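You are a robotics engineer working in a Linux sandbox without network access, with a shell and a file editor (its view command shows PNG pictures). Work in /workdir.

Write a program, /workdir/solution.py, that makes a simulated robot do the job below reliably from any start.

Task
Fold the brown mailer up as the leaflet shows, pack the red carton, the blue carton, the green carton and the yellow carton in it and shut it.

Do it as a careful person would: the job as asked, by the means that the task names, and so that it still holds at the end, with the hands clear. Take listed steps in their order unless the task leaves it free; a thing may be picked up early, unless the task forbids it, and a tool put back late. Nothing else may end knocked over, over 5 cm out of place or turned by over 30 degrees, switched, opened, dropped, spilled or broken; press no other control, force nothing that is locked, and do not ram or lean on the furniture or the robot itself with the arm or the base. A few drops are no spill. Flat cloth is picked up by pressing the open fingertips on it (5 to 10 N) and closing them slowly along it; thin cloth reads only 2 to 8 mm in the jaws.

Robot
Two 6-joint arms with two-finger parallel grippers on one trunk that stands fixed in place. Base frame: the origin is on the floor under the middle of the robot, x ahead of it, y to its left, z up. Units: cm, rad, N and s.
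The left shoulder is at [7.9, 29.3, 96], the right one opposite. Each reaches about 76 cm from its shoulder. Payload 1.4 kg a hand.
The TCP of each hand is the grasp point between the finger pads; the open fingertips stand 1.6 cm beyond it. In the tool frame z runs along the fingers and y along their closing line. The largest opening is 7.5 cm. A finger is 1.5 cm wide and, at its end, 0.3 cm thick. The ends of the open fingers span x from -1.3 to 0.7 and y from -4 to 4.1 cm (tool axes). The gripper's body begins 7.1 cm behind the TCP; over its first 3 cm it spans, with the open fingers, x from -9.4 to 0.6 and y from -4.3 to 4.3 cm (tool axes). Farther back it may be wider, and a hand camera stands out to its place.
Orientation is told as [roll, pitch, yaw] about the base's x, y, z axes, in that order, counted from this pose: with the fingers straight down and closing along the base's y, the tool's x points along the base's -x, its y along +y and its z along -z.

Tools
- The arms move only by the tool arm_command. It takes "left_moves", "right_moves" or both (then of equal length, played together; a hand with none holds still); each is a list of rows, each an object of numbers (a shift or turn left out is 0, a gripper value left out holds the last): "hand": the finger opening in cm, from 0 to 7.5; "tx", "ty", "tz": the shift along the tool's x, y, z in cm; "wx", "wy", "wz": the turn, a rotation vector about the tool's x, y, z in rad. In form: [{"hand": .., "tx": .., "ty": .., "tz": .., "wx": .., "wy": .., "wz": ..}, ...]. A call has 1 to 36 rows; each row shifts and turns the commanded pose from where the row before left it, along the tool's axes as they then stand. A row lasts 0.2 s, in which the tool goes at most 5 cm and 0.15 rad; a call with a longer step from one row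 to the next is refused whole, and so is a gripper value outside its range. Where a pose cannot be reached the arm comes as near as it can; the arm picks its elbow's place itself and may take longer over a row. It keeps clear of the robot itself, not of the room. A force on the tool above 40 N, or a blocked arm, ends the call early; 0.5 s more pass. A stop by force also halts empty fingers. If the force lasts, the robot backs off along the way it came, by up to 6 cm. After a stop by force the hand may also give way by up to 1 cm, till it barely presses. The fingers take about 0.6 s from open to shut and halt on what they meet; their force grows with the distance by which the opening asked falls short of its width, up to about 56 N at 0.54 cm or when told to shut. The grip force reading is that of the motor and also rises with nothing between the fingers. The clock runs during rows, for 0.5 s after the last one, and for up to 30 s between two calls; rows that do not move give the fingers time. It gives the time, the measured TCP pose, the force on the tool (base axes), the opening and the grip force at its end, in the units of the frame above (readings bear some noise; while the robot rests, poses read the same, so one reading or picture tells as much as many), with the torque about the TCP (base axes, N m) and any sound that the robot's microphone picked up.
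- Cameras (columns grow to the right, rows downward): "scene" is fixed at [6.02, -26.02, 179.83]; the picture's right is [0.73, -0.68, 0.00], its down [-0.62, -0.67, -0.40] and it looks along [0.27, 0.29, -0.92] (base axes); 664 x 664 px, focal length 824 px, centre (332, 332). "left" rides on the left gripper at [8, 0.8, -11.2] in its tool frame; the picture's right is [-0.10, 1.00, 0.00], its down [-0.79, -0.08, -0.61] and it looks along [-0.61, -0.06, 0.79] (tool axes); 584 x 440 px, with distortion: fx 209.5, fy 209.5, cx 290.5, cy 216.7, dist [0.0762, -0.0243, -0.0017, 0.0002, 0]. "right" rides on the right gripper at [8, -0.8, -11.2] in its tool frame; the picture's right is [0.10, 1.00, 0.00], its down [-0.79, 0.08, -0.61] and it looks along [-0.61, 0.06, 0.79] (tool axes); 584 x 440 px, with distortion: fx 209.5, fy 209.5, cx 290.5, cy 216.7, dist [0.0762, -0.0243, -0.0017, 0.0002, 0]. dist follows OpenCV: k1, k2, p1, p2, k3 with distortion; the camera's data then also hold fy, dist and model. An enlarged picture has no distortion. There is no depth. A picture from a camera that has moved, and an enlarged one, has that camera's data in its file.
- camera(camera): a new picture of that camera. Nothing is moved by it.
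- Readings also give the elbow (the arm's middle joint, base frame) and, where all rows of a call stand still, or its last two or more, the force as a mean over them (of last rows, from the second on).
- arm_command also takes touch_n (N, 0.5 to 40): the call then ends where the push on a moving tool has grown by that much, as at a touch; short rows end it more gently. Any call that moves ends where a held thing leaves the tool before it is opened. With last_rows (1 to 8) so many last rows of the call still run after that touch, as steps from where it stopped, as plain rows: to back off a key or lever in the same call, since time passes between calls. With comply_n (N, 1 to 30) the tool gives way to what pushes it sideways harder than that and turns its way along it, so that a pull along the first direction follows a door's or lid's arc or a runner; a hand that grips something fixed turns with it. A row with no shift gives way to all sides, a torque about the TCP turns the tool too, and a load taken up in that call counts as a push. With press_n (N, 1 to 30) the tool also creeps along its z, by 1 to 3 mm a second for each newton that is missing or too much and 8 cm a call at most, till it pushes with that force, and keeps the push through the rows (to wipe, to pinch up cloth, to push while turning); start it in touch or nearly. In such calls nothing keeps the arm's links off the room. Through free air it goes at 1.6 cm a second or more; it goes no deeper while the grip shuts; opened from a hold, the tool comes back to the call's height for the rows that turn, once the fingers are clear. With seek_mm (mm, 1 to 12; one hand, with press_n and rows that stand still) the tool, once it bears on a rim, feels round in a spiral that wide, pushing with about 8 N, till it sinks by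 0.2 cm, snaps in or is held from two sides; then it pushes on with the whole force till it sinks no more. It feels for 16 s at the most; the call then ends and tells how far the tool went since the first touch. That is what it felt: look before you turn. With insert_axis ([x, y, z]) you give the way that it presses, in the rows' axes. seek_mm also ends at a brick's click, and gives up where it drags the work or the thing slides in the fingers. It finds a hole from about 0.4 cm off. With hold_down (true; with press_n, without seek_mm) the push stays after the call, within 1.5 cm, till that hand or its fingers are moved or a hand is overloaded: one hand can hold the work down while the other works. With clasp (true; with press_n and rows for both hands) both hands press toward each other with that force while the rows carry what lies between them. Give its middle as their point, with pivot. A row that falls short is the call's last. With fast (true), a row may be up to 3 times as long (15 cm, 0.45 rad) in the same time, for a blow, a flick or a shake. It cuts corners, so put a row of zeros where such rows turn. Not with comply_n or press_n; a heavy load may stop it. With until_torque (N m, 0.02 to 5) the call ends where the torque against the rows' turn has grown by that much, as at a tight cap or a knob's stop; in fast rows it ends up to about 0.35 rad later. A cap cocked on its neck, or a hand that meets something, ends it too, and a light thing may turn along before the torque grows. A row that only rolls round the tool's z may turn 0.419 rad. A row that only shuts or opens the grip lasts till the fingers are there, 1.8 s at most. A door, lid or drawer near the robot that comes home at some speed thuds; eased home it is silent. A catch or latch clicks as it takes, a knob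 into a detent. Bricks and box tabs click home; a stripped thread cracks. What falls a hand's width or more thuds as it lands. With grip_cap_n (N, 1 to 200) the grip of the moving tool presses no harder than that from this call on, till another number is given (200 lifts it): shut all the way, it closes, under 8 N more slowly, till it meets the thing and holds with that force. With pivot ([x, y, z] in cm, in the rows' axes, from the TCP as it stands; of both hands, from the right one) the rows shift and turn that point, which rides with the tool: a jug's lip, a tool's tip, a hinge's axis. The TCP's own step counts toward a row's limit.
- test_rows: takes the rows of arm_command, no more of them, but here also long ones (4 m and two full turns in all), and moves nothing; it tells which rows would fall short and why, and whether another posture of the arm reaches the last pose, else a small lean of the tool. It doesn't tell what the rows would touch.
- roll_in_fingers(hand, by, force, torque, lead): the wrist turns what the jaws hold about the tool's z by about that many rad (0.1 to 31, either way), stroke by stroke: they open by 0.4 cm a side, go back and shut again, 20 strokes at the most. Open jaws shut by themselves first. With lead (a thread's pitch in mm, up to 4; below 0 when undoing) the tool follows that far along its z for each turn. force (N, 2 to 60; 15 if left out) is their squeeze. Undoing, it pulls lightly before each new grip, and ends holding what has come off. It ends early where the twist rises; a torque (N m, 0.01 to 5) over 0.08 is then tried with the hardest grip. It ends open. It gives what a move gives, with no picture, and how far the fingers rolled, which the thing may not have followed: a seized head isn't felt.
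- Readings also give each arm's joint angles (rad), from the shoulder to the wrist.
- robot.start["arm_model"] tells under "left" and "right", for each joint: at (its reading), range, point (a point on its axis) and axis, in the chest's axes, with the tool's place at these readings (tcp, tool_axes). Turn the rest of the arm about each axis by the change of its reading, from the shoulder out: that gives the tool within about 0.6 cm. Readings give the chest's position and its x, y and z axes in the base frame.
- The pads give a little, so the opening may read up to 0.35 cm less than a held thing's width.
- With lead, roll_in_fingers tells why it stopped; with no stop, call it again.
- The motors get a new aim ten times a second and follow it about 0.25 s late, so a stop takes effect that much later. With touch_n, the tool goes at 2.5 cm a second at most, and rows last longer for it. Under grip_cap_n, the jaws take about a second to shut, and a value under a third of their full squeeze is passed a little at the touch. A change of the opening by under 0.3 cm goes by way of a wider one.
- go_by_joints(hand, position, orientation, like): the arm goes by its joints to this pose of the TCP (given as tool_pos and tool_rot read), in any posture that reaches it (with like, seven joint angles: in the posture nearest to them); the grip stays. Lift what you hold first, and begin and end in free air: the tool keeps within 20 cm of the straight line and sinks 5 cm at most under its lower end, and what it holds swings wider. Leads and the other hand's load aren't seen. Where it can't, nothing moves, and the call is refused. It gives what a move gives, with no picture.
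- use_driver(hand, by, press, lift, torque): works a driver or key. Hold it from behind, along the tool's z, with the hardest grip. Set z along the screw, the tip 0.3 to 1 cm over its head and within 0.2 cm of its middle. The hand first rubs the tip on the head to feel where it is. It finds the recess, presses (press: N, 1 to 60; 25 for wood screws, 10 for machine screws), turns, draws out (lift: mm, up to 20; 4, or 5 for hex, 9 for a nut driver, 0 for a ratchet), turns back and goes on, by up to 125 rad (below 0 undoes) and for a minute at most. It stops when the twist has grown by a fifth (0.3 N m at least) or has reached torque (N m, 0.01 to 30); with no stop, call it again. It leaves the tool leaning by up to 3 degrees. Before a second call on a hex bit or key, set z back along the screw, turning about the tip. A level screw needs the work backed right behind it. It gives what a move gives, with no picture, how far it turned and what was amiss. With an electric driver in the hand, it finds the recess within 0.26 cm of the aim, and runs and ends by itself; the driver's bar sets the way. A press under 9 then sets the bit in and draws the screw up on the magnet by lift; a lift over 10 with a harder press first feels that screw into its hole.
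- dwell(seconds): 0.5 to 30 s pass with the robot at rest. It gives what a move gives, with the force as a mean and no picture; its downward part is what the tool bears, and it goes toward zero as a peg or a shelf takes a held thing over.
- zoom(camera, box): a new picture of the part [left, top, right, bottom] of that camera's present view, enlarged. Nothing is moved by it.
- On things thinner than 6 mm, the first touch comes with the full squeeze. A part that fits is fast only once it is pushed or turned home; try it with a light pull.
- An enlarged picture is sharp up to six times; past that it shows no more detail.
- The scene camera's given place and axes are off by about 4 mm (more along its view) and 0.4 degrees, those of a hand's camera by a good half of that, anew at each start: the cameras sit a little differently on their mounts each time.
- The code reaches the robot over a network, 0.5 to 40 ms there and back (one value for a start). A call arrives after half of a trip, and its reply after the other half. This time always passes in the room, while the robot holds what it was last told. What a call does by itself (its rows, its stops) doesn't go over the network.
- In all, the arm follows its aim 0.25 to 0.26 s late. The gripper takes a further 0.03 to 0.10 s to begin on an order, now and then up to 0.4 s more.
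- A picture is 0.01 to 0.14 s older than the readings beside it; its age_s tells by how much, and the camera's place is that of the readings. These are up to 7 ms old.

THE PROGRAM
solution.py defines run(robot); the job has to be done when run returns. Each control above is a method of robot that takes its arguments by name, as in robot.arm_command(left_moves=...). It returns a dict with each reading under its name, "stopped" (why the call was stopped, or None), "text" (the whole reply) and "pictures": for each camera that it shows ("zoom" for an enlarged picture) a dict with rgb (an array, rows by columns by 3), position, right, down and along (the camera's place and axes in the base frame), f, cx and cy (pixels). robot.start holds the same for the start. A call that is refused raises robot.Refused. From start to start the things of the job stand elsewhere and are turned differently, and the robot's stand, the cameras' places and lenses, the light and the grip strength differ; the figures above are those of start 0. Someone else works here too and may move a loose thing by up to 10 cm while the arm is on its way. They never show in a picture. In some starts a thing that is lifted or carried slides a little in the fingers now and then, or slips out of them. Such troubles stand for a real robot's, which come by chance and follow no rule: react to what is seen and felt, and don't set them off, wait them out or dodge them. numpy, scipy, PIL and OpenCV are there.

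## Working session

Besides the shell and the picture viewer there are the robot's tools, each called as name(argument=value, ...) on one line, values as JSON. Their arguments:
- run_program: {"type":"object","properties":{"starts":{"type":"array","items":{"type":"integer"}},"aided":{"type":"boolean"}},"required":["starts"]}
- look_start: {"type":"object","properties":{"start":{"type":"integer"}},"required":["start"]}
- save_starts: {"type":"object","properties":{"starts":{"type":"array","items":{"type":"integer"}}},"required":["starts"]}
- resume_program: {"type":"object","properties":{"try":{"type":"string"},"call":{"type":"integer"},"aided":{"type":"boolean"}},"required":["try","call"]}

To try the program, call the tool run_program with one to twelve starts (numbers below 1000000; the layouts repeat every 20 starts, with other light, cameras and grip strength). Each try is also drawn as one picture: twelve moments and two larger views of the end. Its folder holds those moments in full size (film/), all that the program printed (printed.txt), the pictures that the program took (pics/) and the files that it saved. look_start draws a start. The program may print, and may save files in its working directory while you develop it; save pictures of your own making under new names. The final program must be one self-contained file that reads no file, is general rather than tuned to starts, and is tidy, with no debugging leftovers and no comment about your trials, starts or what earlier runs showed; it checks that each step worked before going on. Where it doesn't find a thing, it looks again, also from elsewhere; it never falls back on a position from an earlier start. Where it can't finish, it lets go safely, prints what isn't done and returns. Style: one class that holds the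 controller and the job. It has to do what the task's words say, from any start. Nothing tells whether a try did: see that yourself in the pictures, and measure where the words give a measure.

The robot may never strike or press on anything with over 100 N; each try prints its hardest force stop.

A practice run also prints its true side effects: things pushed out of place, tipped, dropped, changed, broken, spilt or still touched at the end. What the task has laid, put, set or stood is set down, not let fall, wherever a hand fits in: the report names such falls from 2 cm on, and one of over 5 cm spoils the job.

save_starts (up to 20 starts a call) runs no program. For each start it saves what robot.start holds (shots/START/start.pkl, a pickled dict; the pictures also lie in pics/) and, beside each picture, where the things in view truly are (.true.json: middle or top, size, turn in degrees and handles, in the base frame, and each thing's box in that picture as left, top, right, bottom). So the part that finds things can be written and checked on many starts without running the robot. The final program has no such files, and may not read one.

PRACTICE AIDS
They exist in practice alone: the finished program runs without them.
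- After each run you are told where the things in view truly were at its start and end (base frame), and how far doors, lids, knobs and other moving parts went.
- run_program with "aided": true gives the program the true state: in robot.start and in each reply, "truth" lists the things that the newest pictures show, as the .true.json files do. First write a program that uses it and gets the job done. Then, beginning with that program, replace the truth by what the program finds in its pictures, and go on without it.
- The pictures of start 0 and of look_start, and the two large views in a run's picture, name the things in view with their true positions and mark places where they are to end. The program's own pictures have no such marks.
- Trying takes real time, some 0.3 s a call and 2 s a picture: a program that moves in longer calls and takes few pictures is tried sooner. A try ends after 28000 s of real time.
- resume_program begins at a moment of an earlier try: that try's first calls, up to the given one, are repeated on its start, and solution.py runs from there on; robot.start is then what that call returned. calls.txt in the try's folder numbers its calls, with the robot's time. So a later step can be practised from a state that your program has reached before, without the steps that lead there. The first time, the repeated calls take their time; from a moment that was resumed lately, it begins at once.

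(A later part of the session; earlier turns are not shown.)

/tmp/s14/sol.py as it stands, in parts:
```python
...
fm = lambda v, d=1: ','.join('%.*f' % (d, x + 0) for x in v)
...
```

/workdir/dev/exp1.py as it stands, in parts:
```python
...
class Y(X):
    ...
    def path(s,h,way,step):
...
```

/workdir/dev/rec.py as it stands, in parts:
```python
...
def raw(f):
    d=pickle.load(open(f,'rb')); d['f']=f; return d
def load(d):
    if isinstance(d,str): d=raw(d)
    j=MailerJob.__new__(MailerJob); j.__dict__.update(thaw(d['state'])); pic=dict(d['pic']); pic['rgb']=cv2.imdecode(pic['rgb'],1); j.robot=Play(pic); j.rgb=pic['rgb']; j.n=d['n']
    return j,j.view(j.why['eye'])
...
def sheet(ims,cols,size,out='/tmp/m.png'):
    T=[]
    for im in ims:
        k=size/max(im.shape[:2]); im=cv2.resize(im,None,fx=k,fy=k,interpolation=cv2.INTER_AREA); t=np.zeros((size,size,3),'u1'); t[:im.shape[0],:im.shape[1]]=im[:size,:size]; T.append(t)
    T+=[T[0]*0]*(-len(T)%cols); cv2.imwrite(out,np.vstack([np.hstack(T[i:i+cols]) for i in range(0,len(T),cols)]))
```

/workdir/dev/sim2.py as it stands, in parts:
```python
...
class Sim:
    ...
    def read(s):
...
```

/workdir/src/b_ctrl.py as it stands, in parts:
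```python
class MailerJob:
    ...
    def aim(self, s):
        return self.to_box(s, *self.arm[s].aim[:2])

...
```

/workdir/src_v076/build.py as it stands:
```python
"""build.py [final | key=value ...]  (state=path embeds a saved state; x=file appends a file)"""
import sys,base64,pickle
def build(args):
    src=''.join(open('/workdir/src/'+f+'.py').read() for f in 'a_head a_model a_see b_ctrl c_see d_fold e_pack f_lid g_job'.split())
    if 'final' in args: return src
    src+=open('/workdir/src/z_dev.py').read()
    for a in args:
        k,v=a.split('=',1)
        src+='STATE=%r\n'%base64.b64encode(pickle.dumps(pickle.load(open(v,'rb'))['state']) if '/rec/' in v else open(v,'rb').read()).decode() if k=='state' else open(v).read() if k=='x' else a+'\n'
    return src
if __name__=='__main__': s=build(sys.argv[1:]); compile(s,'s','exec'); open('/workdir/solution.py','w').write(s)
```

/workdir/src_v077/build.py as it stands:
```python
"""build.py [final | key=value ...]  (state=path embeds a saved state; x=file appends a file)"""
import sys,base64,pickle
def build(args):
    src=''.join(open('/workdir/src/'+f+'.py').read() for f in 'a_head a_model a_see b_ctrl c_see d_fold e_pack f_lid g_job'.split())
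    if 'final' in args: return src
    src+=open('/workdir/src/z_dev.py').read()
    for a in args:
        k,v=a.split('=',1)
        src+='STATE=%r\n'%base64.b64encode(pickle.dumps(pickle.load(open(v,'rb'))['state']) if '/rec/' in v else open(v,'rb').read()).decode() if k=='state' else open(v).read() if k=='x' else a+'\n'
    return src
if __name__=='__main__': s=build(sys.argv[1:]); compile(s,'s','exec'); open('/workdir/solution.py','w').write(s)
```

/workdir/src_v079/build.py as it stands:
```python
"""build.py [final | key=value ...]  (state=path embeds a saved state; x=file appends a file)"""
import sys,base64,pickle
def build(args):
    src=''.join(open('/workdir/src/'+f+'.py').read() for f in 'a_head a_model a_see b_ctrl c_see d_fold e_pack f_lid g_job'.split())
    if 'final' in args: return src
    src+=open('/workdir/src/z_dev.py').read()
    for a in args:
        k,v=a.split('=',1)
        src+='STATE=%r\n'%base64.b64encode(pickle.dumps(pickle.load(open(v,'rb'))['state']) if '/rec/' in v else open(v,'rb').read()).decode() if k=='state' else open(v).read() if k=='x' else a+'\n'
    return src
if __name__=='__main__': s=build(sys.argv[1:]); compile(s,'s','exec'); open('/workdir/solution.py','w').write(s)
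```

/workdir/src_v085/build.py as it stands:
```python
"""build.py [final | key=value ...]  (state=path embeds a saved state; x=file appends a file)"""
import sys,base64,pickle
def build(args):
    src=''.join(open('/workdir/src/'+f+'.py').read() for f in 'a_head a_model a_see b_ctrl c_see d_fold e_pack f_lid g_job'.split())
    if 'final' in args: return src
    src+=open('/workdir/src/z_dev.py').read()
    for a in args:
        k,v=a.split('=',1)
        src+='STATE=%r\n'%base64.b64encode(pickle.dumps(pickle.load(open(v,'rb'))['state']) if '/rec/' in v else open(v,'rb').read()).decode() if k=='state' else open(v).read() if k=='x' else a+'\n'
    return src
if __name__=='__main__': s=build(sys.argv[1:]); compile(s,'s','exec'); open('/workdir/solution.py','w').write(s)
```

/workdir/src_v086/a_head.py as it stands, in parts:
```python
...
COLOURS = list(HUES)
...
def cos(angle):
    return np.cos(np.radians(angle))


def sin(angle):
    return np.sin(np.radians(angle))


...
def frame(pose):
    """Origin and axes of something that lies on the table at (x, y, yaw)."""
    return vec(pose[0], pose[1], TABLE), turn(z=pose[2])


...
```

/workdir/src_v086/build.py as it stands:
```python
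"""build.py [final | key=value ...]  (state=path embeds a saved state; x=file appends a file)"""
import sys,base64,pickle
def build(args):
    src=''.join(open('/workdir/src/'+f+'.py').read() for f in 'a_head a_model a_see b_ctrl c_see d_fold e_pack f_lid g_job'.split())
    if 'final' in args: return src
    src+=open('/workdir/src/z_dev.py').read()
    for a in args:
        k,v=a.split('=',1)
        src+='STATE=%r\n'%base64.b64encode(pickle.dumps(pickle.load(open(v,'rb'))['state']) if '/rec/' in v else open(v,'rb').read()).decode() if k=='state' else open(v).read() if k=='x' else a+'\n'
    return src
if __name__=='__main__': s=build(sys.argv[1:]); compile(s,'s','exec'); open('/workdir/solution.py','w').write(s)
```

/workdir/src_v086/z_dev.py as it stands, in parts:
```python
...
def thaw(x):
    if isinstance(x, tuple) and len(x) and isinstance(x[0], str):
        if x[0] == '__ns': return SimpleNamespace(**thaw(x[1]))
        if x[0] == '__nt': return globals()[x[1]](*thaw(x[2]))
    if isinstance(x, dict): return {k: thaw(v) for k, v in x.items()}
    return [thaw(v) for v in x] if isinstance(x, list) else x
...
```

```bash
cd /workdir && cat dev/rec.py | head -30; cat > dev/packed.py <<'E'
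"packed.py RUN... : true places of packed cartons in the box frame"
from rec import *
A=[]
for p in sys.argv[1:]:
  for d in sorted(glob.glob('/workdir/runs/%s_*'%p)):
    try: T=thaw(pickle.load(open(d+'/state_7.pkl','rb')))['T']
    except Exception as e: continue
    o,R=frame(T['box']); out=[]
    for c in COLOURS:
        t=T['cartons'][c]; u,v,z=(t['centre']-o)@R; y=(t['yaw']-T['box'][2])%180-90
        end=abs(v)+3.1*cos(y)+1.6*abs(sin(y)); out.append('%s %5.1f %5.2f %3.0f end %.2f%s'%(c[0],u,v,y,end,'*' if end>7.1 else ' ')); A.append((abs(v),end))
    print(d[-12:].rjust(12),' | '.join(out))
print(np.mean(A,0),np.std(A,0),np.min(A,0),np.max(A,0))
E
python3 dev/packed.py 085 086
```

```text
import sys,time,json,glob; sys.path[:0]=['/workdir/dev','/workdir/src']
from build import build
exec(compile(build([]),'sol','exec'))
class Play:
    def __init__(s,pic): s.pic=pic
    def camera(s,camera): return dict(pictures={camera:s.pic})
    def zoom(s,**k): return dict(pictures=dict(zoom=s.pic))
def raw(f):
    d=pickle.load(open(f,'rb')); d['f']=f; return d
def load(d):
    if isinstance(d,str): d=raw(d)
    j=MailerJob.__new__(MailerJob); j.__dict__.update(thaw(d['state'])); pic=dict(d['pic']); pic['rgb']=cv2.imdecode(pic['rgb'],1); j.robot=Play(pic); j.rgb=pic['rgb']; j.n=d['n']
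    return j,j.view(j.why['eye'])
def draw(rgb,v,state,col=(0,255,0)):
    P,N,k,sil=contours(v,shape_of(state)); im=rgb[...,::-1].copy(); e=cv2.Canny((v.blocked<999).astype('u1')*255,50,100)>0; im[e]=(255,0,0)
    for p,s in zip(project(v.camera,P),sil): cv2.circle(im,tuple((p*4).astype(int)),6,col if s else (0,0,255),-1,cv2.LINE_AA,2)
    return im
def sheet(ims,cols,size,out='/tmp/m.png'):
    T=[]
    for im in ims:
        k=size/max(im.shape[:2]); im=cv2.resize(im,None,fx=k,fy=k,interpolation=cv2.INTER_AREA); t=np.zeros((size,size,3),'u1'); t[:im.shape[0],:im.shape[1]]=im[:size,:size]; T.append(t)
    T+=[T[0]*0]*(-len(T)%cols); cv2.imwrite(out,np.vstack([np.hstack(T[i:i+cols]) for i in range(0,len(T),cols)]))
085_start116 r  -1.3  3.80  -1 end 6.93  | b   3.0 -3.30   3 end 6.48  | g   3.4  3.60   0 end 6.70  | y  -1.5 -3.70  -1 end 6.83 
085_start124 r   3.3  3.60  -2 end 6.75  | b  -1.5 -3.50   1 end 6.63  | g  -1.5  3.50   0 end 6.60  | y   3.4 -3.40   0 end 6.50 
085_start138 r  -1.3  3.45  -2 end 6.60  | b   3.4 -3.82   0 end 6.92  | g   3.4  2.98   0 end 6.08  | y  -1.4 -3.45  -5 end 6.68 
085_start143 r   3.1  3.00   0 end 6.10  | b   3.4 -3.70   0 end 6.80  | g  -0.4  3.10   1 end 6.23  | y  -1.2 -4.10   2 end 7.25*
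085_start144 r   3.3  3.50  -2 end 6.65  | b  -1.4 -3.60   1 end 6.73  | g  -1.1  3.40  -2 end 6.55  | y   3.4 -3.30   0 end 6.40 
085_start149 r   3.1  3.41  -4 end 6.61  | b   3.2 -3.39   4 end 6.59  | g  -1.6  3.55   0 end 6.65  | y  -1.5 -3.15   1 end 6.28 
085_start157 r  -1.5  3.73  -1 end 6.85  | b   3.3 -3.33   1 end 6.46  | g   3.2  3.77   3 end 6.95  | y  -1.3 -3.07   0 end 6.17 
/085_start40 r  -1.5  3.20   0 end 6.30  | b  -1.5 -3.20   1 end 6.33  | g   3.2  3.50  -1 end 6.63  | y   3.0 -3.30   3 end 6.48 
/085_start52 r   3.4  3.70   0 end 6.80  | b  -1.6 -3.50   0 end 6.60  | g  -1.4  3.60   0 end 6.70  | y   2.6 -3.50   2 end 6.65 
/085_start80 r   3.2  3.06  -2 end 6.21  | b  -1.5 -3.33   1 end 6.45  | g  -1.4  3.28  -1 end 6.40  | y   3.4 -3.54   0 end 6.64 
/085_start91 r   3.3  3.46   1 end 6.59  | b   3.4 -3.06   0 end 6.16  | g  -1.5  3.26   7 end 6.53  | y  -1.4 -3.36   1 end 6.49 
/085_start99 r  -1.2  3.12  -1 end 6.25  | b  -1.7 -3.47   0 end 6.57  | g   3.4  3.24   0 end 6.34  | y   3.0 -3.65   2 end 6.81 
086_start160 r   3.3  3.64   1 end 6.77  | b   3.0 -3.85  -2 end 7.01  | g  -1.2  3.32  -1 end 6.45  | y  -1.7 -3.47   0 end 6.57 
086_start161 r   3.4  3.56   1 end 6.69  | b   3.5 -3.14   0 end 6.24  | g  -1.5  3.58  -1 end 6.70  | y  -1.2 -3.42   3 end 6.60 
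086_start162 r   3.3  3.16  -1 end 6.29  | b   3.5 -3.44   0 end 6.54  | g  -1.3  3.68   1 end 6.81  | y  -1.2 -3.72   0 end 6.82 
086_start163 r   3.3  3.14  -1 end 6.27  | b   3.1 -3.76  -4 end 6.96  | g  -0.1  3.00   0 end 6.10  | y  -1.3 -3.38   1 end 6.51 
086_start165 r   3.2  3.36   0 end 6.46  | b   3.5 -3.64   0 end 6.74  | g  -1.5  3.68   0 end 6.78  | y  -1.4 -3.53   0 end 6.63 
086_start166 r   3.3  3.06   0 end 6.16  | b   2.9 -3.35   2 end 6.50  | g  -1.3  3.88   0 end 6.98  | y  -1.5 -3.63   0 end 6.73 
086_start167 r   3.4  3.44   0 end 6.54  | b   3.1 -3.46   3 end 6.63  | g  -1.4  3.43  -1 end 6.55  | y  -1.4 -3.68  -3 end 6.86 
086_start168 r   3.3  3.16  -1 end 6.29  | b   3.2 -3.85  -1 end 6.97  | g  -1.4  3.38  -1 end 6.50  | y  -1.3 -3.42   2 end 6.58 
086_start170 r   3.4  3.50   0 end 6.60  | b  -1.2  3.70   1 end 6.83  | g   3.4 -3.40   0 end 6.50  | y  -1.3 -3.50   0 end 6.60 
086_start172 r   3.3  3.16  -1 end 6.29  | b  -1.4  3.38   1 end 6.50  | g   3.4 -3.84   0 end 6.94  | y  -1.3 -3.42   2 end 6.58 
086_start173 r   3.4  3.54   0 end 6.64  | b   3.4 -3.57  -1 end 6.70  | g  -1.2  3.22   7 end 6.49  | y  -1.6 -3.22   1 end 6.35 
086_start174 r   3.2  3.31  -2 end 6.47  | b   3.3 -3.59   2 end 6.74  | g  -1.4  3.75   0 end 6.85  | y  -1.4 -3.35   0 end 6.45 
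[3.45 6.58] [0.23 0.23] [2.98 6.08] [4.1  7.25]
```

```bash
cd /workdir && diff src_v086/e_pack.py src/e_pack.py; grep -n "slots = " src_v085/e_pack.py runs/086_start163/solution.py runs/085_start143/solution.py; awk '/MARK 6/{f=1} /MARK 7/{f=0} f' runs/086_start163/log.txt | cut -c1-170 | sed -n 34,75p
```

```text
10c10,11
<             blocks += [Block(self.box, vec(11.5, 19, 6.3)), Block(lid, vec(2.5, 25.5, 15)), Block(lid, vec(3.5, 16, 21))]
---
>             blocks += [Block(self.box, vec(11.5, 19, 6.3))]
>             blocks += [Block(lid, vec(2.5, 25.5, 15)), Block(lid, vec(3.5, 16, 21))]
26,27c27,30
<         routes = [[goal]] + [[way._replace(p=vec(way.p[0], max(way.p[1], v), way.p[2])) for way in (start, goal)] + [goal]
<                              for v in (17, 20, 23, 26)]
---
> 
>         def aside(way, v):
>             return way._replace(p=vec(way.p[0], max(way.p[1], v), way.p[2]))
>         routes = [[goal]] + [[aside(start, v), aside(goal, v), goal] for v in (17, 20, 23, 26)]
src_v085/e_pack.py:160:        slots = [(2.2, 3.65, 16), (-1.8, 3.65, 2), (2.2, -3.65, 16), (-1.8, -3.65, 2)]
runs/086_start163/solution.py:618:        self.slots = {}                         # colour: u and v at which that carton was packed
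runs/086_start163/solution.py:1593:        slots = [(2.2, 3.65, 16), (-1.8, 3.65, 2), (2.2, -3.65, 16), (-1.8, -3.65, 2)]
runs/085_start143/solution.py:1586:        slots = [(2.2, 3.65, 16), (-1.8, 3.65, 2), (2.2, -3.65, 16), (-1.8, -3.65, 2)]
  see left 0.80 red 1.3,-3.9,33.4 
  see right 0.04 red 0.1,0.2,-0.5 
  cartons red 2.2,3.7/90 blue 12.1,-16.0/169 green 13.1,27.1/69 yellow 17.7,-7.9/110
452 688 approach r @12.1,16.0,5.8 e0.3,-0.4,0.2 F-5,2,1 w5.78  box 37.6,8.1,0.4/0
453 690 pick r @12.1,16.0,5.8 e0.1,-0.3,0.1 F-5,3,0 w5.78  box 37.6,8.1,0.4/0
  see right 0.02 blue -0.1,-0.3,-0.4 
455 691 pick r @12.4,15.7,0.8 e-0.1,-0.1,0.0 F-1,0,2 w5.78  box 37.6,8.1,0.4/0
456 694 pick r @12.4,15.7,0.8 e0.2,-0.0,0.0 F-3,1,2 w3.06  box 37.6,8.1,0.4/0
457 695 pick r @12.4,15.7,3.8 e0.4,-0.1,-0.0 F1,-1,-2 w3.06  box 37.6,8.1,0.4/0
  look 458 37.5,8.2,-0.0 | err -0.1,0.1,-0.4
460 702 bring r @-0.3,3.6,8.2 e-0.0,-0.1,-0.0 F-2,2,1 w3.06  box 37.6,8.1,0.4/0
461 704 pack r @1.7,3.6,3.8 e-0.0,-0.0,0.1 F-2,2,1 w3.05  box 37.6,8.1,0.4/0
462 705 put_down r @2.2,3.6,1.5 e0.1,-0.0,0.0 F-3,2,3 w3.06  box 37.6,8.1,0.4/0
463 706 put_down r @2.2,3.6,1.5 e0.4,-0.3,0.1 F-2,2,1 w3.90  box 37.6,8.1,0.4/0
464 708 withdraw r @1.1,3.6,4.7 e0.2,0.0,-0.1 F3,-3,-2 w3.90  box 37.6,8.1,0.4/0
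465 712 withdraw r @0.0,24.0,14.0 e0.2,0.2,-0.3 F1,0,-2 w7.51  box 37.6,8.1,0.4/0
  look 466 37.6,8.1,0.0 | err -0.0,-0.1,-0.4
  see scene 0.13 blue 0.2,-0.6,1.2 
  cartons red 2.2,3.8/90 blue 2.7,-4.1/91 green 13.0,27.2/69 yellow 17.6,-7.8/110
470 716 approach l @13.0,27.2,5.8 e0.2,-0.4,0.2 F-5,1,0 w5.81  box 37.6,8.1,0.4/0
471 717 pick l @13.0,27.2,5.8 e0.1,-0.2,0.2 F-5,1,1 w5.81  box 37.6,8.1,0.4/0
  see left 0.03 green 0.2,-0.1,-0.6 
473 718 pick l @13.0,27.5,0.8 e-0.0,-0.2,0.1 F-1,-1,1 w5.81  box 37.6,8.1,0.4/0
474 721 pick l @13.0,27.5,0.8 e0.3,-0.0,0.0 F-4,-0,0 w3.11  box 37.6,8.1,0.4/0
475 722 pick l @13.0,27.5,3.8 e0.3,0.2,-0.2 F1,-0,-2 w3.11  box 37.6,8.1,0.4/0
  look 476 37.6,8.0,0.1 | err 0.0,-0.2,-0.3
478 730 bring l @-1.8,3.6,8.2 e0.4,-0.1,0.1 F-3,2,-0 w3.11  box 37.6,8.1,0.4/0
479 731 pack l @-1.9,3.6,3.8 e0.1,0.3,0.0 F-0,1,1 w3.11  box 37.6,8.1,0.4/0
480 732 pack l @-1.9,3.6,3.8 e0.2,0.1,-0.0 F-2,1,2 w3.11  box 37.6,8.1,0.4/0
481 733 pack l @-1.9,3.6,3.8 e0.2,-0.0,-0.1 F-2,-0,0 w3.11  box 37.6,8.1,0.4/0
482 734 put_down l @-1.8,3.6,1.5 e1.2,-0.7,0.7 F-2,2,10 w3.07  box 37.6,8.0,0.4/0
483 736 put_down l @-1.8,3.6,1.5 e1.3,-0.8,0.7 F-1,1,13 w3.88  box 37.6,8.0,0.4/0
484 736 withdraw l @-1.8,3.6,1.5 e1.3,-0.8,0.7 F-5,3,15 w3.86  box 37.6,8.0,0.4/0
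485 738 withdraw l @-1.9,3.6,4.8 e0.2,-0.2,-0.0 F1,-0,-2 w3.88  box 37.6,8.0,0.4/0
486 742 withdraw l @0.0,24.0,14.0 e0.2,0.1,0.1 F-4,-1,-0 w7.50  box 37.6,8.0,0.4/0
  look 487 37.6,8.0,-0.1 | err -0.0,-0.0,-0.5
  see scene 0.89 green 1.2,-3.7,12.1 
  see scene 0.89 green 1.2,-3.6,11.9 
  see left 0.82 green 1.2,-4.2,27.4 
  see right 0.38 green 0.6,2.1,0.0 
  cartons red 2.2,3.9/90 blue 2.7,-4.0/91 green 0.3,5.1/91 yellow 17.7,-7.7/110
497 746 park r @-11.5,52.0,23.0 e0.4,0.1,-0.0 F-0,-0,-1 w7.51  box 37.6,8.0,0.4/0
```

```bash
cd /workdir && sed 's/state_7/state_9/' dev/packed.py > dev/packed9.py && python3 dev/packed9.py 086 | tail -7; grep "MARK 6" runs/086_start163/log.txt runs/085_start143/log.txt | cut -c1-200; grep -h "put_down" runs/08[56]_start*/log.txt | grep -v "w3\.[89]\|w4\.\|w7" | awk '{print $5,$6,$7}' | grep "@-1.8\|@2.2" | sort | awk '{printf "%s %s %s | ", $1,$2,$3; if (NR%4==0) print ""}'
```

```text
086_start167 r   3.3  3.64   0 end 6.74  | b   3.1 -3.46   2 end 6.61  | g  -1.5  3.53  -1 end 6.65  | y  -1.4 -3.68  -2 end 6.83 
086_start168 r   3.3  3.24   0 end 6.34  | b   3.2 -4.06   0 end 7.16* | g  -1.4  3.53   0 end 6.63  | y  -1.4 -3.68   4 end 6.88 
086_start170 r   3.3  3.59   0 end 6.69  | b  -1.3  3.85   0 end 6.95  | g   3.2 -3.61   0 end 6.71  | y  -1.4 -3.65   0 end 6.75 
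086_start172 r   3.2  3.35  -2 end 6.50  | b  -1.5  3.63   1 end 6.75  | g   3.2 -3.86   0 end 6.96  | y  -1.4 -3.58   4 end 6.78 
086_start173 r   3.2  3.49   0 end 6.59  | b   3.3 -3.72  -1 end 6.84  | g  -1.3  3.25   6 end 6.50  | y  -1.7 -3.34   0 end 6.44 
086_start174 r   3.1  3.54  -2 end 6.70  | b   3.2 -3.67   1 end 6.80  | g  -1.6  3.99  -1 end 7.12* | y  -1.6 -3.42   1 end 6.55 
[3.6  6.73] [0.24 0.24] [3.02 6.14] [4.15 7.25]
runs/086_start163/log.txt:== MARK 6 call 407 t 645.6 box 37.2,8.1,0.4/0 F=87 B=88 Lfe=89 Lbe=89 Lo=90 Lt=82 Li=97 Rfe=89 Rbe=89 Ro=90 Rt=81 Ri=98
runs/085_start143/log.txt:== MARK 6 call 369 t 568.1 box 37.2,7.2,-0.4/0 F=87 B=88 Lfe=89 Lbe=89 Lo=90 Lt=80 Li=99 Rfe=89 Rbe=89 Ro=90 Rt=82 Ri=97
@-1.8,-3.6,1.5 e0.1,-0.0,0.2 F-1,0,1 | @-1.8,-3.6,1.5 e0.8,-0.5,0.2 F-0,-1,2 | @-1.8,-3.7,1.5 e0.0,0.2,-0.0 F-1,2,7 | @-1.8,3.6,1.5 e-0.0,-0.0,0.0 F-0,0,2 | 
@-1.8,3.6,1.5 e-0.1,-0.1,0.0 F-1,2,2 | @-1.8,3.6,1.5 e0.0,-0.1,-0.2 F-0,0,2 | @-1.8,3.6,1.5 e0.0,0.0,-0.2 F-0,-0,2 | @-1.8,3.6,1.5 e0.1,-0.0,0.1 F1,0,2 | 
@-1.8,3.6,1.5 e0.1,-0.1,-0.1 F0,1,2 | @-1.8,3.6,1.5 e0.1,-0.1,-0.1 F1,-0,2 | @-1.8,3.6,1.5 e0.1,-0.1,0.0 F-0,0,1 | @-1.8,3.6,1.5 e0.1,-0.1,0.0 F0,-1,1 | 
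@-1.8,3.6,1.5 e0.1,-0.1,0.0 F1,-1,1 | @-1.8,3.6,1.5 e0.1,-0.1,0.1 F-0,-0,0 | @-1.8,3.6,1.5 e0.1,-0.1,0.1 F-0,0,1 | @-1.8,3.6,1.5 e0.1,-0.2,0.1 F-0,0,2 | 
@-1.8,3.6,1.5 e0.1,0.0,-0.0 F0,-1,2 | @-1.8,3.6,1.5 e0.2,-0.0,0.2 F-1,-0,2 | @-1.8,3.6,1.5 e0.2,-0.1,-0.0 F-0,-0,1 | @-1.8,3.6,1.5 e0.2,-0.1,-0.2 F-1,0,1 | 
@-1.8,3.6,1.5 e0.2,-0.1,0.1 F-1,-0,2 | @-1.8,3.6,1.5 e0.2,-0.1,0.2 F-1,1,2 | @-1.8,3.6,1.5 e0.2,-0.1,0.2 F0,0,2 | @-1.8,3.6,1.5 e0.2,-0.1,0.3 F-0,1,3 | 
@-1.8,3.6,1.5 e0.3,-0.1,0.1 F0,1,2 | @-1.8,3.6,1.5 e0.3,-0.1,0.2 F-1,0,1 | @-1.8,3.6,1.5 e1.2,-0.7,0.7 F-2,2,10 | @-1.8,3.6,1.5 e1.4,-0.6,0.7 F-5,3,14 | 
@-1.8,3.6,1.5 e1.4,-0.8,0.5 F-3,2,7 | @-1.8,3.6,1.5 e1.7,-0.7,0.6 F-3,1,6 | @-1.8,3.7,1.5 e-0.0,-0.1,0.2 F-3,3,9 | @-1.8,3.7,1.5 e-0.0,0.1,0.0 F-1,-1,1 | 
@-1.8,3.7,1.5 e0.0,-0.1,-0.0 F0,0,1 | @-1.8,3.7,1.5 e0.0,0.1,0.1 F-0,1,0 | @-1.8,3.7,1.5 e0.1,-0.0,0.2 F0,0,2 | @-1.8,3.7,1.5 e0.1,-0.1,0.0 F1,-0,1 | 
@-1.8,3.7,1.5 e0.1,-0.1,0.1 F-2,1,1 | @-1.8,3.7,1.5 e0.1,0.0,0.2 F-1,0,1 | @-1.8,3.7,1.5 e0.2,-0.0,-0.1 F-1,-0,3 | @-1.8,3.7,1.5 e0.2,-0.1,-0.0 F1,-1,1 | 
@-1.8,3.7,1.5 e0.2,-0.1,0.1 F-1,-0,1 | @-1.8,3.7,1.5 e0.2,-0.1,0.1 F-2,0,2 | @-1.8,3.7,1.5 e0.2,-0.1,0.2 F-0,-0,2 | @-1.8,3.7,1.5 e0.2,-0.2,0.1 F0,0,3 | 
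@-1.8,3.7,1.5 e0.2,0.1,-0.0 F0,-1,2 | @-1.8,3.7,1.5 e0.3,-0.1,0.1 F-0,0,1 | @-1.8,3.7,1.5 e0.3,-0.2,0.1 F1,1,1 | @-1.8,3.7,1.5 e1.4,-0.8,0.6 F-2,3,6 | 
@2.2,-3.6,1.5 e0.0,-0.1,0.2 F-3,2,1 | @2.2,-3.6,1.5 e0.2,-0.2,0.2 F-3,4,6 | @2.2,3.6,1.5 e-0.0,-0.2,-0.1 F-2,1,4 | @2.2,3.6,1.5 e-0.0,0.0,-0.1 F-2,2,2 | 
@2.2,3.6,1.5 e-0.0,0.2,-0.0 F-3,2,-0 | @2.2,3.6,1.5 e-0.1,-0.0,0.1 F-3,2,2 | @2.2,3.6,1.5 e-0.1,-0.1,0.1 F-1,-1,2 | @2.2,3.6,1.5 e-0.1,-0.2,0.1 F-2,2,3 | 
@2.2,3.6,1.5 e-0.1,0.0,-0.1 F-3,2,1 | @2.2,3.6,1.5 e-0.1,0.0,-0.1 F-3,2,2 | @2.2,3.6,1.5 e-0.1,0.1,-0.0 F-3,2,1 | @2.2,3.6,1.5 e-0.1,0.1,-0.0 F-3,3,3 | 
@2.2,3.6,1.5 e-0.1,0.2,-0.0 F-2,1,1 | @2.2,3.6,1.5 e-0.1,0.2,0.0 F-2,3,1 | @2.2,3.6,1.5 e-0.2,-0.0,-0.0 F-4,2,3 | @2.2,3.6,1.5 e-0.2,-0.0,-0.1 F-4,2,4 | 
@2.2,3.6,1.5 e-0.2,0.0,0.0 F-2,1,1 | @2.2,3.6,1.5 e-0.2,0.1,-0.1 F-4,3,3 | @2.2,3.6,1.5 e-0.2,0.1,0.0 F-3,3,5 | @2.2,3.6,1.5 e-0.2,0.1,0.1 F-4,1,2 | 
@2.2,3.6,1.5 e-0.2,0.1,0.1 F-5,3,10 | @2.2,3.6,1.5 e-0.2,0.2,-0.1 F-4,4,8 | @2.2,3.6,1.5 e-0.2,0.2,-0.2 F-4,3,7 | @2.2,3.6,1.5 e-0.3,0.0,0.2 F-5,4,9 | 
@2.2,3.6,1.5 e-0.3,0.3,-0.2 F-2,1,2 | @2.2,3.6,1.5 e-0.4,0.2,-0.0 F-6,3,10 | @2.2,3.6,1.5 e-0.4,0.2,-0.3 F-1,1,6 | @2.2,3.6,1.5 e-0.4,0.2,0.2 F-4,3,9 | 
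@2.2,3.6,1.5 e-0.4,0.3,0.2 F-6,6,17 | @2.2,3.6,1.5 e-0.4,0.4,-0.2 F-6,4,10 | @2.2,3.6,1.5 e-0.5,0.2,-0.1 F-2,1,2 | @2.2,3.6,1.5 e0.0,-0.0,0.3 F-2,-1,2 | 
@2.2,3.6,1.5 e0.0,-0.1,-0.0 F-3,1,1 | @2.2,3.6,1.5 e0.0,-0.1,0.3 F-2,2,2 | @2.2,3.6,1.5 e0.0,0.1,0.0 F-3,3,1 | @2.2,3.6,1.5 e0.0,0.1,0.1 F-3,3,4 | 
@2.2,3.6,1.5 e0.0,0.1,0.1 F-4,3,6 | @2.2,3.6,1.5 e0.1,-0.0,0.0 F-3,2,3 | @2.2,3.6,1.5 e0.1,-0.0,0.1 F-2,2,2 | @2.2,3.6,1.5 e0.1,-0.1,0.1 F-3,1,2 | 
@2.2,3.7,1.5 e-0.1,-0.1,-0.1 F-2,1,2 | @2.2,3.7,1.5 e-0.1,-0.1,0.0 F-3,2,1 | @2.2,3.7,1.5 e-0.1,0.0,0.0 F-3,1,1 | @2.2,3.7,1.5 e-0.2,0.0,-0.0 F-3,3,4 | 
@2.2,3.7,1.5 e0.0,-0.0,-0.2 F0,1,5 | @2.2,3.7,1.5 e0.0,0.1,-0.0 F-3,1,1 | @2.2,3.7,1.5 e0.0,0.1,0.2 F-3,2,2 | @2.2,3.7,1.5 e0.2,-0.1,0.1 F-3,2,1 | 
```

```bash
cd /workdir && cat > /tmp/lean.py <<'E'
import sys; sys.path.insert(0,'/workdir/dev')
from rec import *
import os
for d in sorted(glob.glob('/workdir/runs/08[56]_*')):
    L=open(d+'/log.txt').read().split('\n'); recs=sorted(int(f[:4]) for f in os.listdir(d+'/rec')) if os.path.exists(d+'/rec') else []
    last=-9
    for l in L:
        if 'put_down' in l and '@-1.8' in l:
            w=l.split(); n=int(w[0])
            if n-last<3: continue
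            last=n; s=1 if w[3]=='l' else -1
            r=raw(d+'/rec/%04d.pkl'%max(k for k in recs if k<n)); st=thaw(r['state']); lean=np.degrees(np.arccos(-st['arm'][s].aim.R[2,2]))
            if lean>21 or lean<19 or abs(float(w[5][1:].split(',')[0]))>.5: print(d[-12:],'lean %.0f'%lean,'F %.0f'%r['T']['fold']['front'],*w[3:8])
d='/workdir/runs/086_start168'; old=None
for f in sorted(glob.glob(d+'/rec/0[4-7]*.pkl')):
    r=raw(f); T=r['T']; o,R=frame(T['box']); v=[((T['cartons'][c]['centre']-o)@R)[1] for c in COLOURS]
    if max(map(abs,v))<5 and r['state']['why']['eye']==0: print(r['n'],'%.0f'%r['state']['reading']['t'],fm(v,2),T['tilt'],[w for w in r['state']['why']['who'] if w in('hold_front','hold_lid','fold_wing','fold_tuck','lower_lid','tuck_in','shut')])
E
python3 /tmp/lean.py
```

```text
085_start116 lean 35 F 87 l @-1.8,3.6,1.5 e0.1,-0.1,-0.1 F1,-0,2 w3.11
085_start138 lean 20 F 88 r @-1.8,3.6,1.5 e1.7,-0.7,0.6 F-3,1,6 w3.08
085_start138 lean 35 F 88 l @-1.8,3.6,1.5 e0.2,-0.1,0.3 F-0,1,3 w3.09
085_start143 lean 20 F 87 l @-1.8,3.6,1.5 e1.4,-0.6,0.7 F-5,3,14 w3.08
085_start143 lean 28 F 87 l @-1.8,-3.6,1.5 e0.8,-0.5,0.2 F-0,-1,2 w3.09
/085_start40 lean 12 F 88 l @-1.8,3.7,1.5 e0.1,-0.1,0.1 F-2,1,1 w3.09
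/085_start80 lean 28 F 88 l @-1.8,3.6,1.5 e0.1,-0.1,0.1 F-0,-0,0 w3.09
/085_start91 lean 20 F 88 l @-1.8,3.7,1.5 e1.4,-0.8,0.6 F-2,3,6 w3.09
/085_start91 lean 28 F 88 r @-1.8,3.6,1.5 e0.1,-0.0,0.1 F1,0,2 w3.12
/085_start99 lean 12 F 88 r @-1.8,3.7,1.5 e0.1,-0.0,0.2 F0,0,2 w3.07
/085_start99 lean 35 F 88 l @-1.8,3.7,1.5 e0.2,-0.2,0.1 F0,0,3 w3.08
086_start160 lean 28 F 88 l @-1.8,3.7,1.5 e-0.0,-0.1,0.2 F-3,3,9 w3.06
086_start160 lean 12 F 88 r @-1.8,3.7,1.5 e0.0,-0.1,-0.0 F0,0,1 w3.11
086_start161 lean 28 F 88 l @-1.8,3.7,1.5 e0.2,-0.1,0.2 F-0,-0,2 w3.11
086_start161 lean 28 F 88 r @-1.8,3.7,1.5 e0.3,-0.1,0.1 F-0,0,1 w3.06
086_start162 lean 35 F 87 r @-1.8,3.7,1.5 e0.3,-0.2,0.1 F1,1,1 w3.09
086_start163 lean 20 F 87 l @-1.8,3.6,1.5 e1.2,-0.7,0.7 F-2,2,10 w3.07
086_start163 lean 28 F 87 l @-1.8,-3.7,1.5 e0.0,0.2,-0.0 F-1,2,7 w3.10
086_start168 lean 28 F 87 l @-1.8,3.7,1.5 e0.2,-0.1,0.1 F-2,0,2 w3.08
086_start170 lean 28 F 88 r @-1.8,3.7,1.5 e0.1,-0.1,0.0 F1,-0,1 w3.11
086_start173 lean 20 F 87 l @-1.8,3.6,1.5 e1.4,-0.8,0.5 F-3,2,7 w3.11
560 826 3.16,-3.85,3.38,-3.42 0 []
563 826 3.16,-3.85,3.38,-3.42 0 []
569 835 3.26,-3.74,3.38,-3.42 0 ['hold_lid', 'fold_tuck']
586 863 3.24,-3.86,3.42,-3.48 0 []
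592 872 3.14,-3.96,3.32,-3.48 0 ['hold_front', 'fold_wing']
600 882 3.10,-3.90,3.30,-3.50 0 ['hold_front', 'fold_wing']
613 906 3.10,-3.90,3.40,-3.50 0 []
619 914 3.16,-3.84,3.38,-3.42 0 ['hold_front', 'fold_wing']
627 924 3.20,-3.90,3.40,-3.40 1 ['hold_front', 'fold_wing']
640 949 3.20,-3.90,3.40,-3.50 0 []
646 957 3.20,-3.90,3.40,-3.50 0 ['lower_lid', 'shut']
652 968 3.20,-3.90,3.40,-3.50 0 ['lower_lid', 'shut']
658 981 3.24,-3.86,3.43,-3.48 0 ['shut']
686 1025 3.24,-4.06,3.53,-3.68 0 ['shut']
690 1030 3.24,-4.06,3.53,-3.68 0 ['shut']
699 1048 3.24,-4.06,3.53,-3.68 0 ['shut']
```

```bash
cd /workdir && for r in 085_start138 085_start91 086_start173 085_start143; do echo $r; grep -B3 -A3 "put_down . @-1.8,3..,1.5 e1\.[2-7],.* w3.[01]" runs/$r/log.txt | cut -c1-140; done; grep -B3 -A3 "put_down . @-1.8,-3..,1.5 e0\.8,.* w3.[01]" runs/085_start143/log.txt | cut -c1-140
```

```text
085_start138
  look 404 37.0,-8.5,-0.8 | err -0.0,-0.0,-0.5
406 618 bring r @-1.8,3.6,8.2 e0.3,-0.2,0.2 F-3,1,-1 w3.08  box 37.0,-8.5,-0.3/0
407 619 pack r @-1.9,3.6,3.8 e-0.1,0.1,0.1 F0,0,2 w3.08  box 37.0,-8.5,-0.3/0
408 621 put_down r @-1.8,3.6,1.5 e1.7,-0.7,0.6 F-3,1,6 w3.08  box 37.1,-8.5,-0.3/2
409 622 put_down r @-1.8,3.6,1.5 e2.0,-0.9,0.6 F-2,1,4 w3.91  box 38.0,-8.4,-0.3/0
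410 623 withdraw r @-1.9,3.7,4.8 e0.2,-0.0,-0.1 F1,0,-2 w3.91  box 37.9,-8.4,-1.3/0
411 627 withdraw r @0.3,24.0,14.0 e0.3,0.4,-0.1 F-4,-1,0 w7.48  box 37.9,-8.4,-1.3/0
085_start91
454 654 pack l @-1.9,3.6,3.8 e-0.1,0.3,-0.1 F0,-1,1 w3.07  box 39.3,4.2,-0.5/0
455 655 pack l @-1.9,3.6,3.8 e0.2,0.1,-0.1 F-2,1,0 w3.07  box 39.3,4.2,-0.5/0
456 656 pack l @-1.9,3.6,3.8 e0.1,-0.0,-0.1 F0,-0,2 w3.07  box 39.3,4.2,-0.5/0
457 657 put_down l @-1.8,3.7,1.5 e1.4,-0.8,0.6 F-2,3,6 w3.09  box 39.3,4.2,-0.5/2
458 658 put_down l @-1.8,3.7,1.5 e1.6,-1.0,0.6 F-1,0,4 w3.90  box 40.1,4.1,-0.5/0
459 659 withdraw l @-1.8,3.7,1.5 e1.6,-1.0,0.6 F-1,1,5 w3.90  box 40.1,4.1,-0.5/0
460 660 withdraw l @-1.9,3.7,4.8 e0.3,-0.1,-0.1 F0,-1,-3 w3.90  box 40.1,4.1,-0.5/0
086_start173
  look 522 33.5,7.6,0.5 | err -0.1,0.0,0.2
524 746 bring l @-1.8,3.6,8.2 e0.1,-0.2,0.1 F-2,2,1 w3.11  box 33.6,7.6,0.3/0
525 747 pack l @-1.9,3.6,3.8 e-0.1,0.1,-0.0 F-0,-0,2 w3.11  box 33.6,7.6,0.3/0
526 748 put_down l @-1.8,3.6,1.5 e1.4,-0.8,0.5 F-3,2,7 w3.11  box 33.6,7.6,0.3/2
527 750 put_down l @-1.8,3.6,1.5 e1.6,-1.0,0.5 F-1,3,4 w3.98  box 34.0,7.7,-1.7/1
528 751 withdraw l @-1.9,3.7,4.8 e0.4,-0.2,0.0 F-0,0,-3 w3.98  box 34.0,7.7,-1.7/0
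529 755 withdraw l @0.2,24.0,14.0 e0.2,0.2,-0.1 F-4,-1,0 w7.50  box 34.0,7.7,-1.7/0
085_start143
448 656 pack l @-1.9,3.6,3.8 e-0.4,0.1,-0.2 F0,0,2 w3.07  box 37.3,7.3,-0.4/0
449 657 pack l @-1.9,3.6,3.8 e0.1,-0.1,-0.2 F-0,-0,2 w3.07  box 37.3,7.3,-0.4/0
450 658 pack l @-1.9,3.6,3.8 e0.1,-0.0,-0.3 F-1,-0,-0 w3.07  box 37.3,7.3,-0.4/0
451 659 put_down l @-1.8,3.6,1.5 e1.4,-0.6,0.7 F-5,3,14 w3.08  box 37.3,7.3,-0.4/0
452 661 put_down l @-1.8,3.6,1.5 e1.7,-0.8,0.7 F-2,1,18 w3.88  box 37.8,7.1,0.6/0
453 662 withdraw l @-1.8,3.6,1.5 e1.7,-0.8,0.6 F-4,1,16 w3.88  box 37.8,7.1,0.6/0
454 663 withdraw l @-1.9,3.7,4.8 e0.2,-0.0,-0.2 F1,0,-2 w3.90  box 37.8,7.1,0.6/0
475 690 bring l @-1.8,-3.6,8.2 e-0.1,-0.1,-0.0 F-4,2,1 w3.09  box 37.8,7.1,0.6/0
476 691 pack l @-1.9,-3.6,3.8 e-0.2,0.2,-0.2 F0,1,2 w3.09  box 37.8,7.1,0.6/0
477 692 pack l @-1.9,-3.6,3.8 e0.1,-0.1,-0.2 F-2,2,1 w3.09  box 37.8,7.1,0.6/0
478 693 put_down l @-1.8,-3.6,1.5 e0.8,-0.5,0.2 F-0,-1,2 w3.09  box 37.8,7.1,0.6/1
479 695 put_down l @-1.8,-3.6,1.5 e1.0,-0.6,0.2 F-1,0,3 w3.91  box 37.9,7.1,0.6/0
480 696 withdraw l @-1.8,-3.6,1.5 e0.6,-0.4,0.0 F1,-1,2 w3.89  box 37.9,7.1,0.6/0
481 697 withdraw l @-1.9,-3.6,4.8 e0.1,-0.2,-0.3 F-1,1,-3 w3.92  box 37.9,7.1,0.6/0
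```

```bash
cd /workdir && cat > /tmp/evo.py <<'E'
import sys; sys.path.insert(0,'/workdir/dev')
from rec import *
d='/workdir/runs/'+sys.argv[1]; ims=[]; old=None
for f in sorted(glob.glob(d+'/rec/0[3-7]*.pkl')):
    r=raw(f); T=r['T']; o,R=frame(T['box']); v=np.array([((T['cartons'][c]['centre']-o)@R)[:2] for c in COLOURS]); v[np.abs(v).max(1)>6]=0
    if v.any() and (old is None or np.abs(v-old).max()>.15):
        old=v; print(r['n'],'%.0f'%r['state']['reading']['t'],*[fm(x,1) for x in v],T['tilt'],r['state']['why']['who'][:-8])
    if v.all() and r['state']['why']['eye']==0 and len(ims)<8: ims.append(cv2.imdecode(r['pic']['rgb'],1)[...,::-1])
sheet(ims,4,300)
E
python3 /tmp/evo.py 086_start167
```

```text
443 671 2.6,3.7 0.0,0.0 0.0,0.0 0.0,0.0 0 ['mailer_views', 'glance', 'look', 'look', 'free_hands']
461 698 2.6,3.7 2.4,-3.4 0.0,0.0 0.0,0.0 0 ['mailer_views', 'glance', 'look', 'look', 'free_hands']
479 724 3.3,3.5 2.4,-3.4 -1.5,3.5 0.0,0.0 0 ['mailer_views', 'glance', 'look', 'look', 'free_hands']
500 751 3.4,3.4 3.1,-3.5 -1.4,3.4 -1.4,-3.7 0 ['mailer_views', 'glance', 'look', 'look', 'free_hands']
509 761 3.4,3.6 3.2,-3.4 -1.4,3.5 -1.3,-3.6 0 ['mailer_views', 'glance', 'look', 'look', 'hold_lid', 'fold_tuck', '<lambda>', 'bend', 'until']
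595 903 3.2,3.6 3.2,-3.4 -1.5,3.5 -1.3,-3.7 0 ['mailer_views', 'glance', 'look', 'look']
```

View /tmp/m.png

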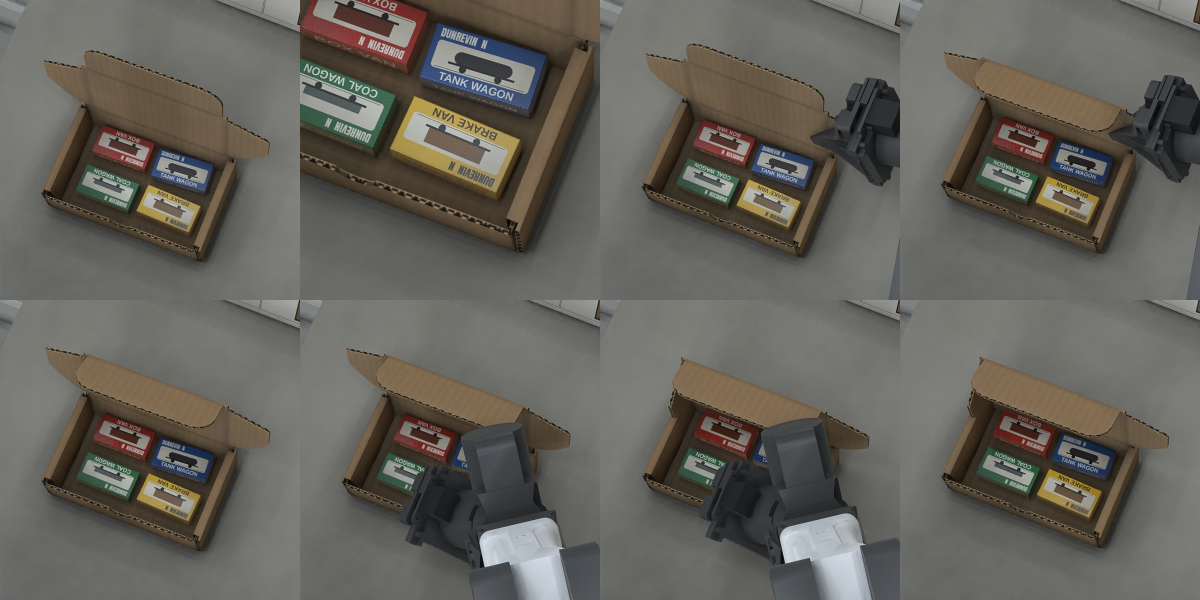

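```bash
cd /workdir && awk '/-- folding the front$/{f=1} /MARK 4/{f=0} f' runs/086_start170/log.txt | grep -v "withdraw\|approach\|press_down" | cut -c1-120; for d in runs/08[56]_start*; do echo -n "${d:14}: "; awk '/-- folding the front$/{f=1} /MARK 4/{f=0} f' $d/log.txt | awk '/fold_front/{k++; if(k<=2){split($10,a,/[,\/]/); x[k]=a[1]; y[k]=a[3]}} /crease/{c++; if(c==1)e=$6} END{printf "slid %.1f %.1f n=%d %s | ", x[2]-x[1], y[2]-y[1], c, e}'; done
```

```text
-- folding the front
  look 193 36.8,3.0,0.6 | err -0.1,0.1,-0.2
196 284 fold_front l @-9.6,-3.5,2.3 e-0.0,0.4,0.1 F-0,3,0 w0.00  box 36.9,2.8,0.8/0
197 287 fold_front l @-2.3,-3.5,3.6 e0.1,0.0,0.0 F-7,3,6 w0.00  box 37.1,2.8,-0.2/0 F=136 Rfe=-1
199 289 crease l @-1.9,-3.5,3.4 e-0.4,-0.0,0.0 F-6,1,9 w0.00  box 37.1,2.8,-0.2/0 F=141 Lfe=-8 Rfe=-8
200 291 crease l @-1.9,-3.5,3.3 e-0.2,-0.1,-0.0 F-4,-2,12 w0.00  box 37.1,2.8,-0.2/0 F=143 Lfe=-14 Rfe=-14
201 293 crease l @-1.8,-3.5,3.2 e-0.2,-0.2,-0.1 F-4,-2,16 w0.00  box 37.1,2.8,-0.2/0 F=147 Lfe=-23 Rfe=-23
202 295 crease l @-1.6,-3.5,3.0 e-0.3,-0.1,-0.2 F-6,-3,24 w0.00  box 37.1,2.8,-0.2/0 F=151 Lfe=-34 Rfe=-34
203 297 crease l @-1.6,-3.5,2.9 e-0.2,-0.2,-0.3 F-5,-4,20 w0.00  box 37.1,2.8,-0.2/0 F=156 Lfe=-51 Rfe=-51
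204 299 crease l @-1.6,-3.5,2.9 e-0.0,-0.2,-0.5 F-4,-1,10 w0.00  box 37.1,2.8,-0.2/0 F=158 Lfe=-63 Rfe=-63
205 301 crease l @-1.6,-3.5,2.9 e-0.0,-0.2,-0.4 F1,-4,5 w0.00  box 37.2,2.8,-0.2/0
206 303 fold_front l @-7.5,-3.5,4.5 e-0.2,0.3,-0.2 F2,-3,-2 w0.00  box 37.2,2.8,-0.2/0 F=93 Lfe=-33 Rfe=-33
  look 209 37.0,3.0,-0.2 [F=95] | err -0.1,0.1,0.0
116: slid 0.1 0.0 n=6 e-0.1,-0.0,-0.0 | 124: slid 0.1 0.0 n=6 e-0.0,-0.1,0.2 | 138: slid 0.1 1.0 n=6 e0.1,-0.1,0.1 | 143: slid 0.0 0.0 n=6 e-0.1,0.1,0.0 | 144: slid 0.0 0.0 n=6 e-0.1,-0.0,0.1 | 149: slid 0.0 0.0 n=5 e0.0,-0.1,-0.1 | 157: slid 0.0 0.0 n=6 e-0.0,0.1,0.1 | 40: slid 0.0 0.0 n=6 e-0.1,-0.1,0.0 | 52: slid 0.2 0.0 n=6 e-0.1,0.0,-0.1 | 80: slid 0.1 0.0 n=6 e-0.1,-0.1,0.2 | 91: slid 0.6 -2.0 n=8 e-0.8,0.2,-0.1 | 99: slid 0.0 1.0 n=6 e-0.1,0.1,0.2 | 160: slid 0.1 1.0 n=6 e-0.1,0.1,0.1 | 161: slid 0.1 -1.0 n=6 e-0.1,0.1,0.1 | 162: slid 0.2 -1.0 n=6 e-0.0,0.0,0.1 | 163: slid 0.1 0.0 n=6 e-0.1,0.0,0.1 | 165: slid 0.0 0.0 n=6 e-0.1,0.0,0.1 | 166: slid 0.3 -1.0 n=6 e-0.3,-0.1,-0.0 | 167: slid 0.0 0.0 n=6 e-0.1,0.0,0.1 | 168: slid 0.1 0.0 n=6 e-0.2,0.1,0.1 | 170: slid 0.2 -1.0 n=7 e-0.4,-0.0,0.0 | 172: slid 0.1 0.0 n=6 e-0.2,0.0,0.1 | 173: slid 0.1 -1.0 n=6 e-0.0,0.1,0.0 | 174: slid 0.1 0.0 n=6 e-0.2,-0.0,-0.0 | 
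```

```bash
cd /workdir && for f in runs/0[6-8]*/log.txt; do grep -A1 "left the tool" $f | grep -B1 " bring \| pick \| pack \| put_down " | grep -v '^--' | sed 's/; the commanded.*//; s/  !! stopped in//; s/ box.*//; s/the held thing left the tool//' | tr '\n' ' ' | cut -c1-260 | sed "s|^|${f:5:12} |"; done | awk 'NF>1'; grep -h "left the tool" runs/08[79]*/printed.txt | cut -c1-80
```

```text
074_start3/l  row 35 (left hand):  438 641 bring l @-1.5,5.8,8.5 e0.0,0.0,0.0 F3,-2,-2 w0.00  
076_start18/  row 13 (right hand):  409 605 bring r @-1.6,17.4,4.2 e0.0,0.0,0.0 F0,1,1 w0.31  
085_start157  row 24 (right hand):  531 761 bring r @-1.6,4.5,8.1 e0.0,0.0,0.0 F2,-2,-0 w0.02  
moving the red carton: stopped in row 8 (right hand): the held thing left the to
moving the green carton: stopped in row 1 (left hand): the held thing left the t
moving the red carton: stopped in row 5 (left hand): the held thing left the too
```

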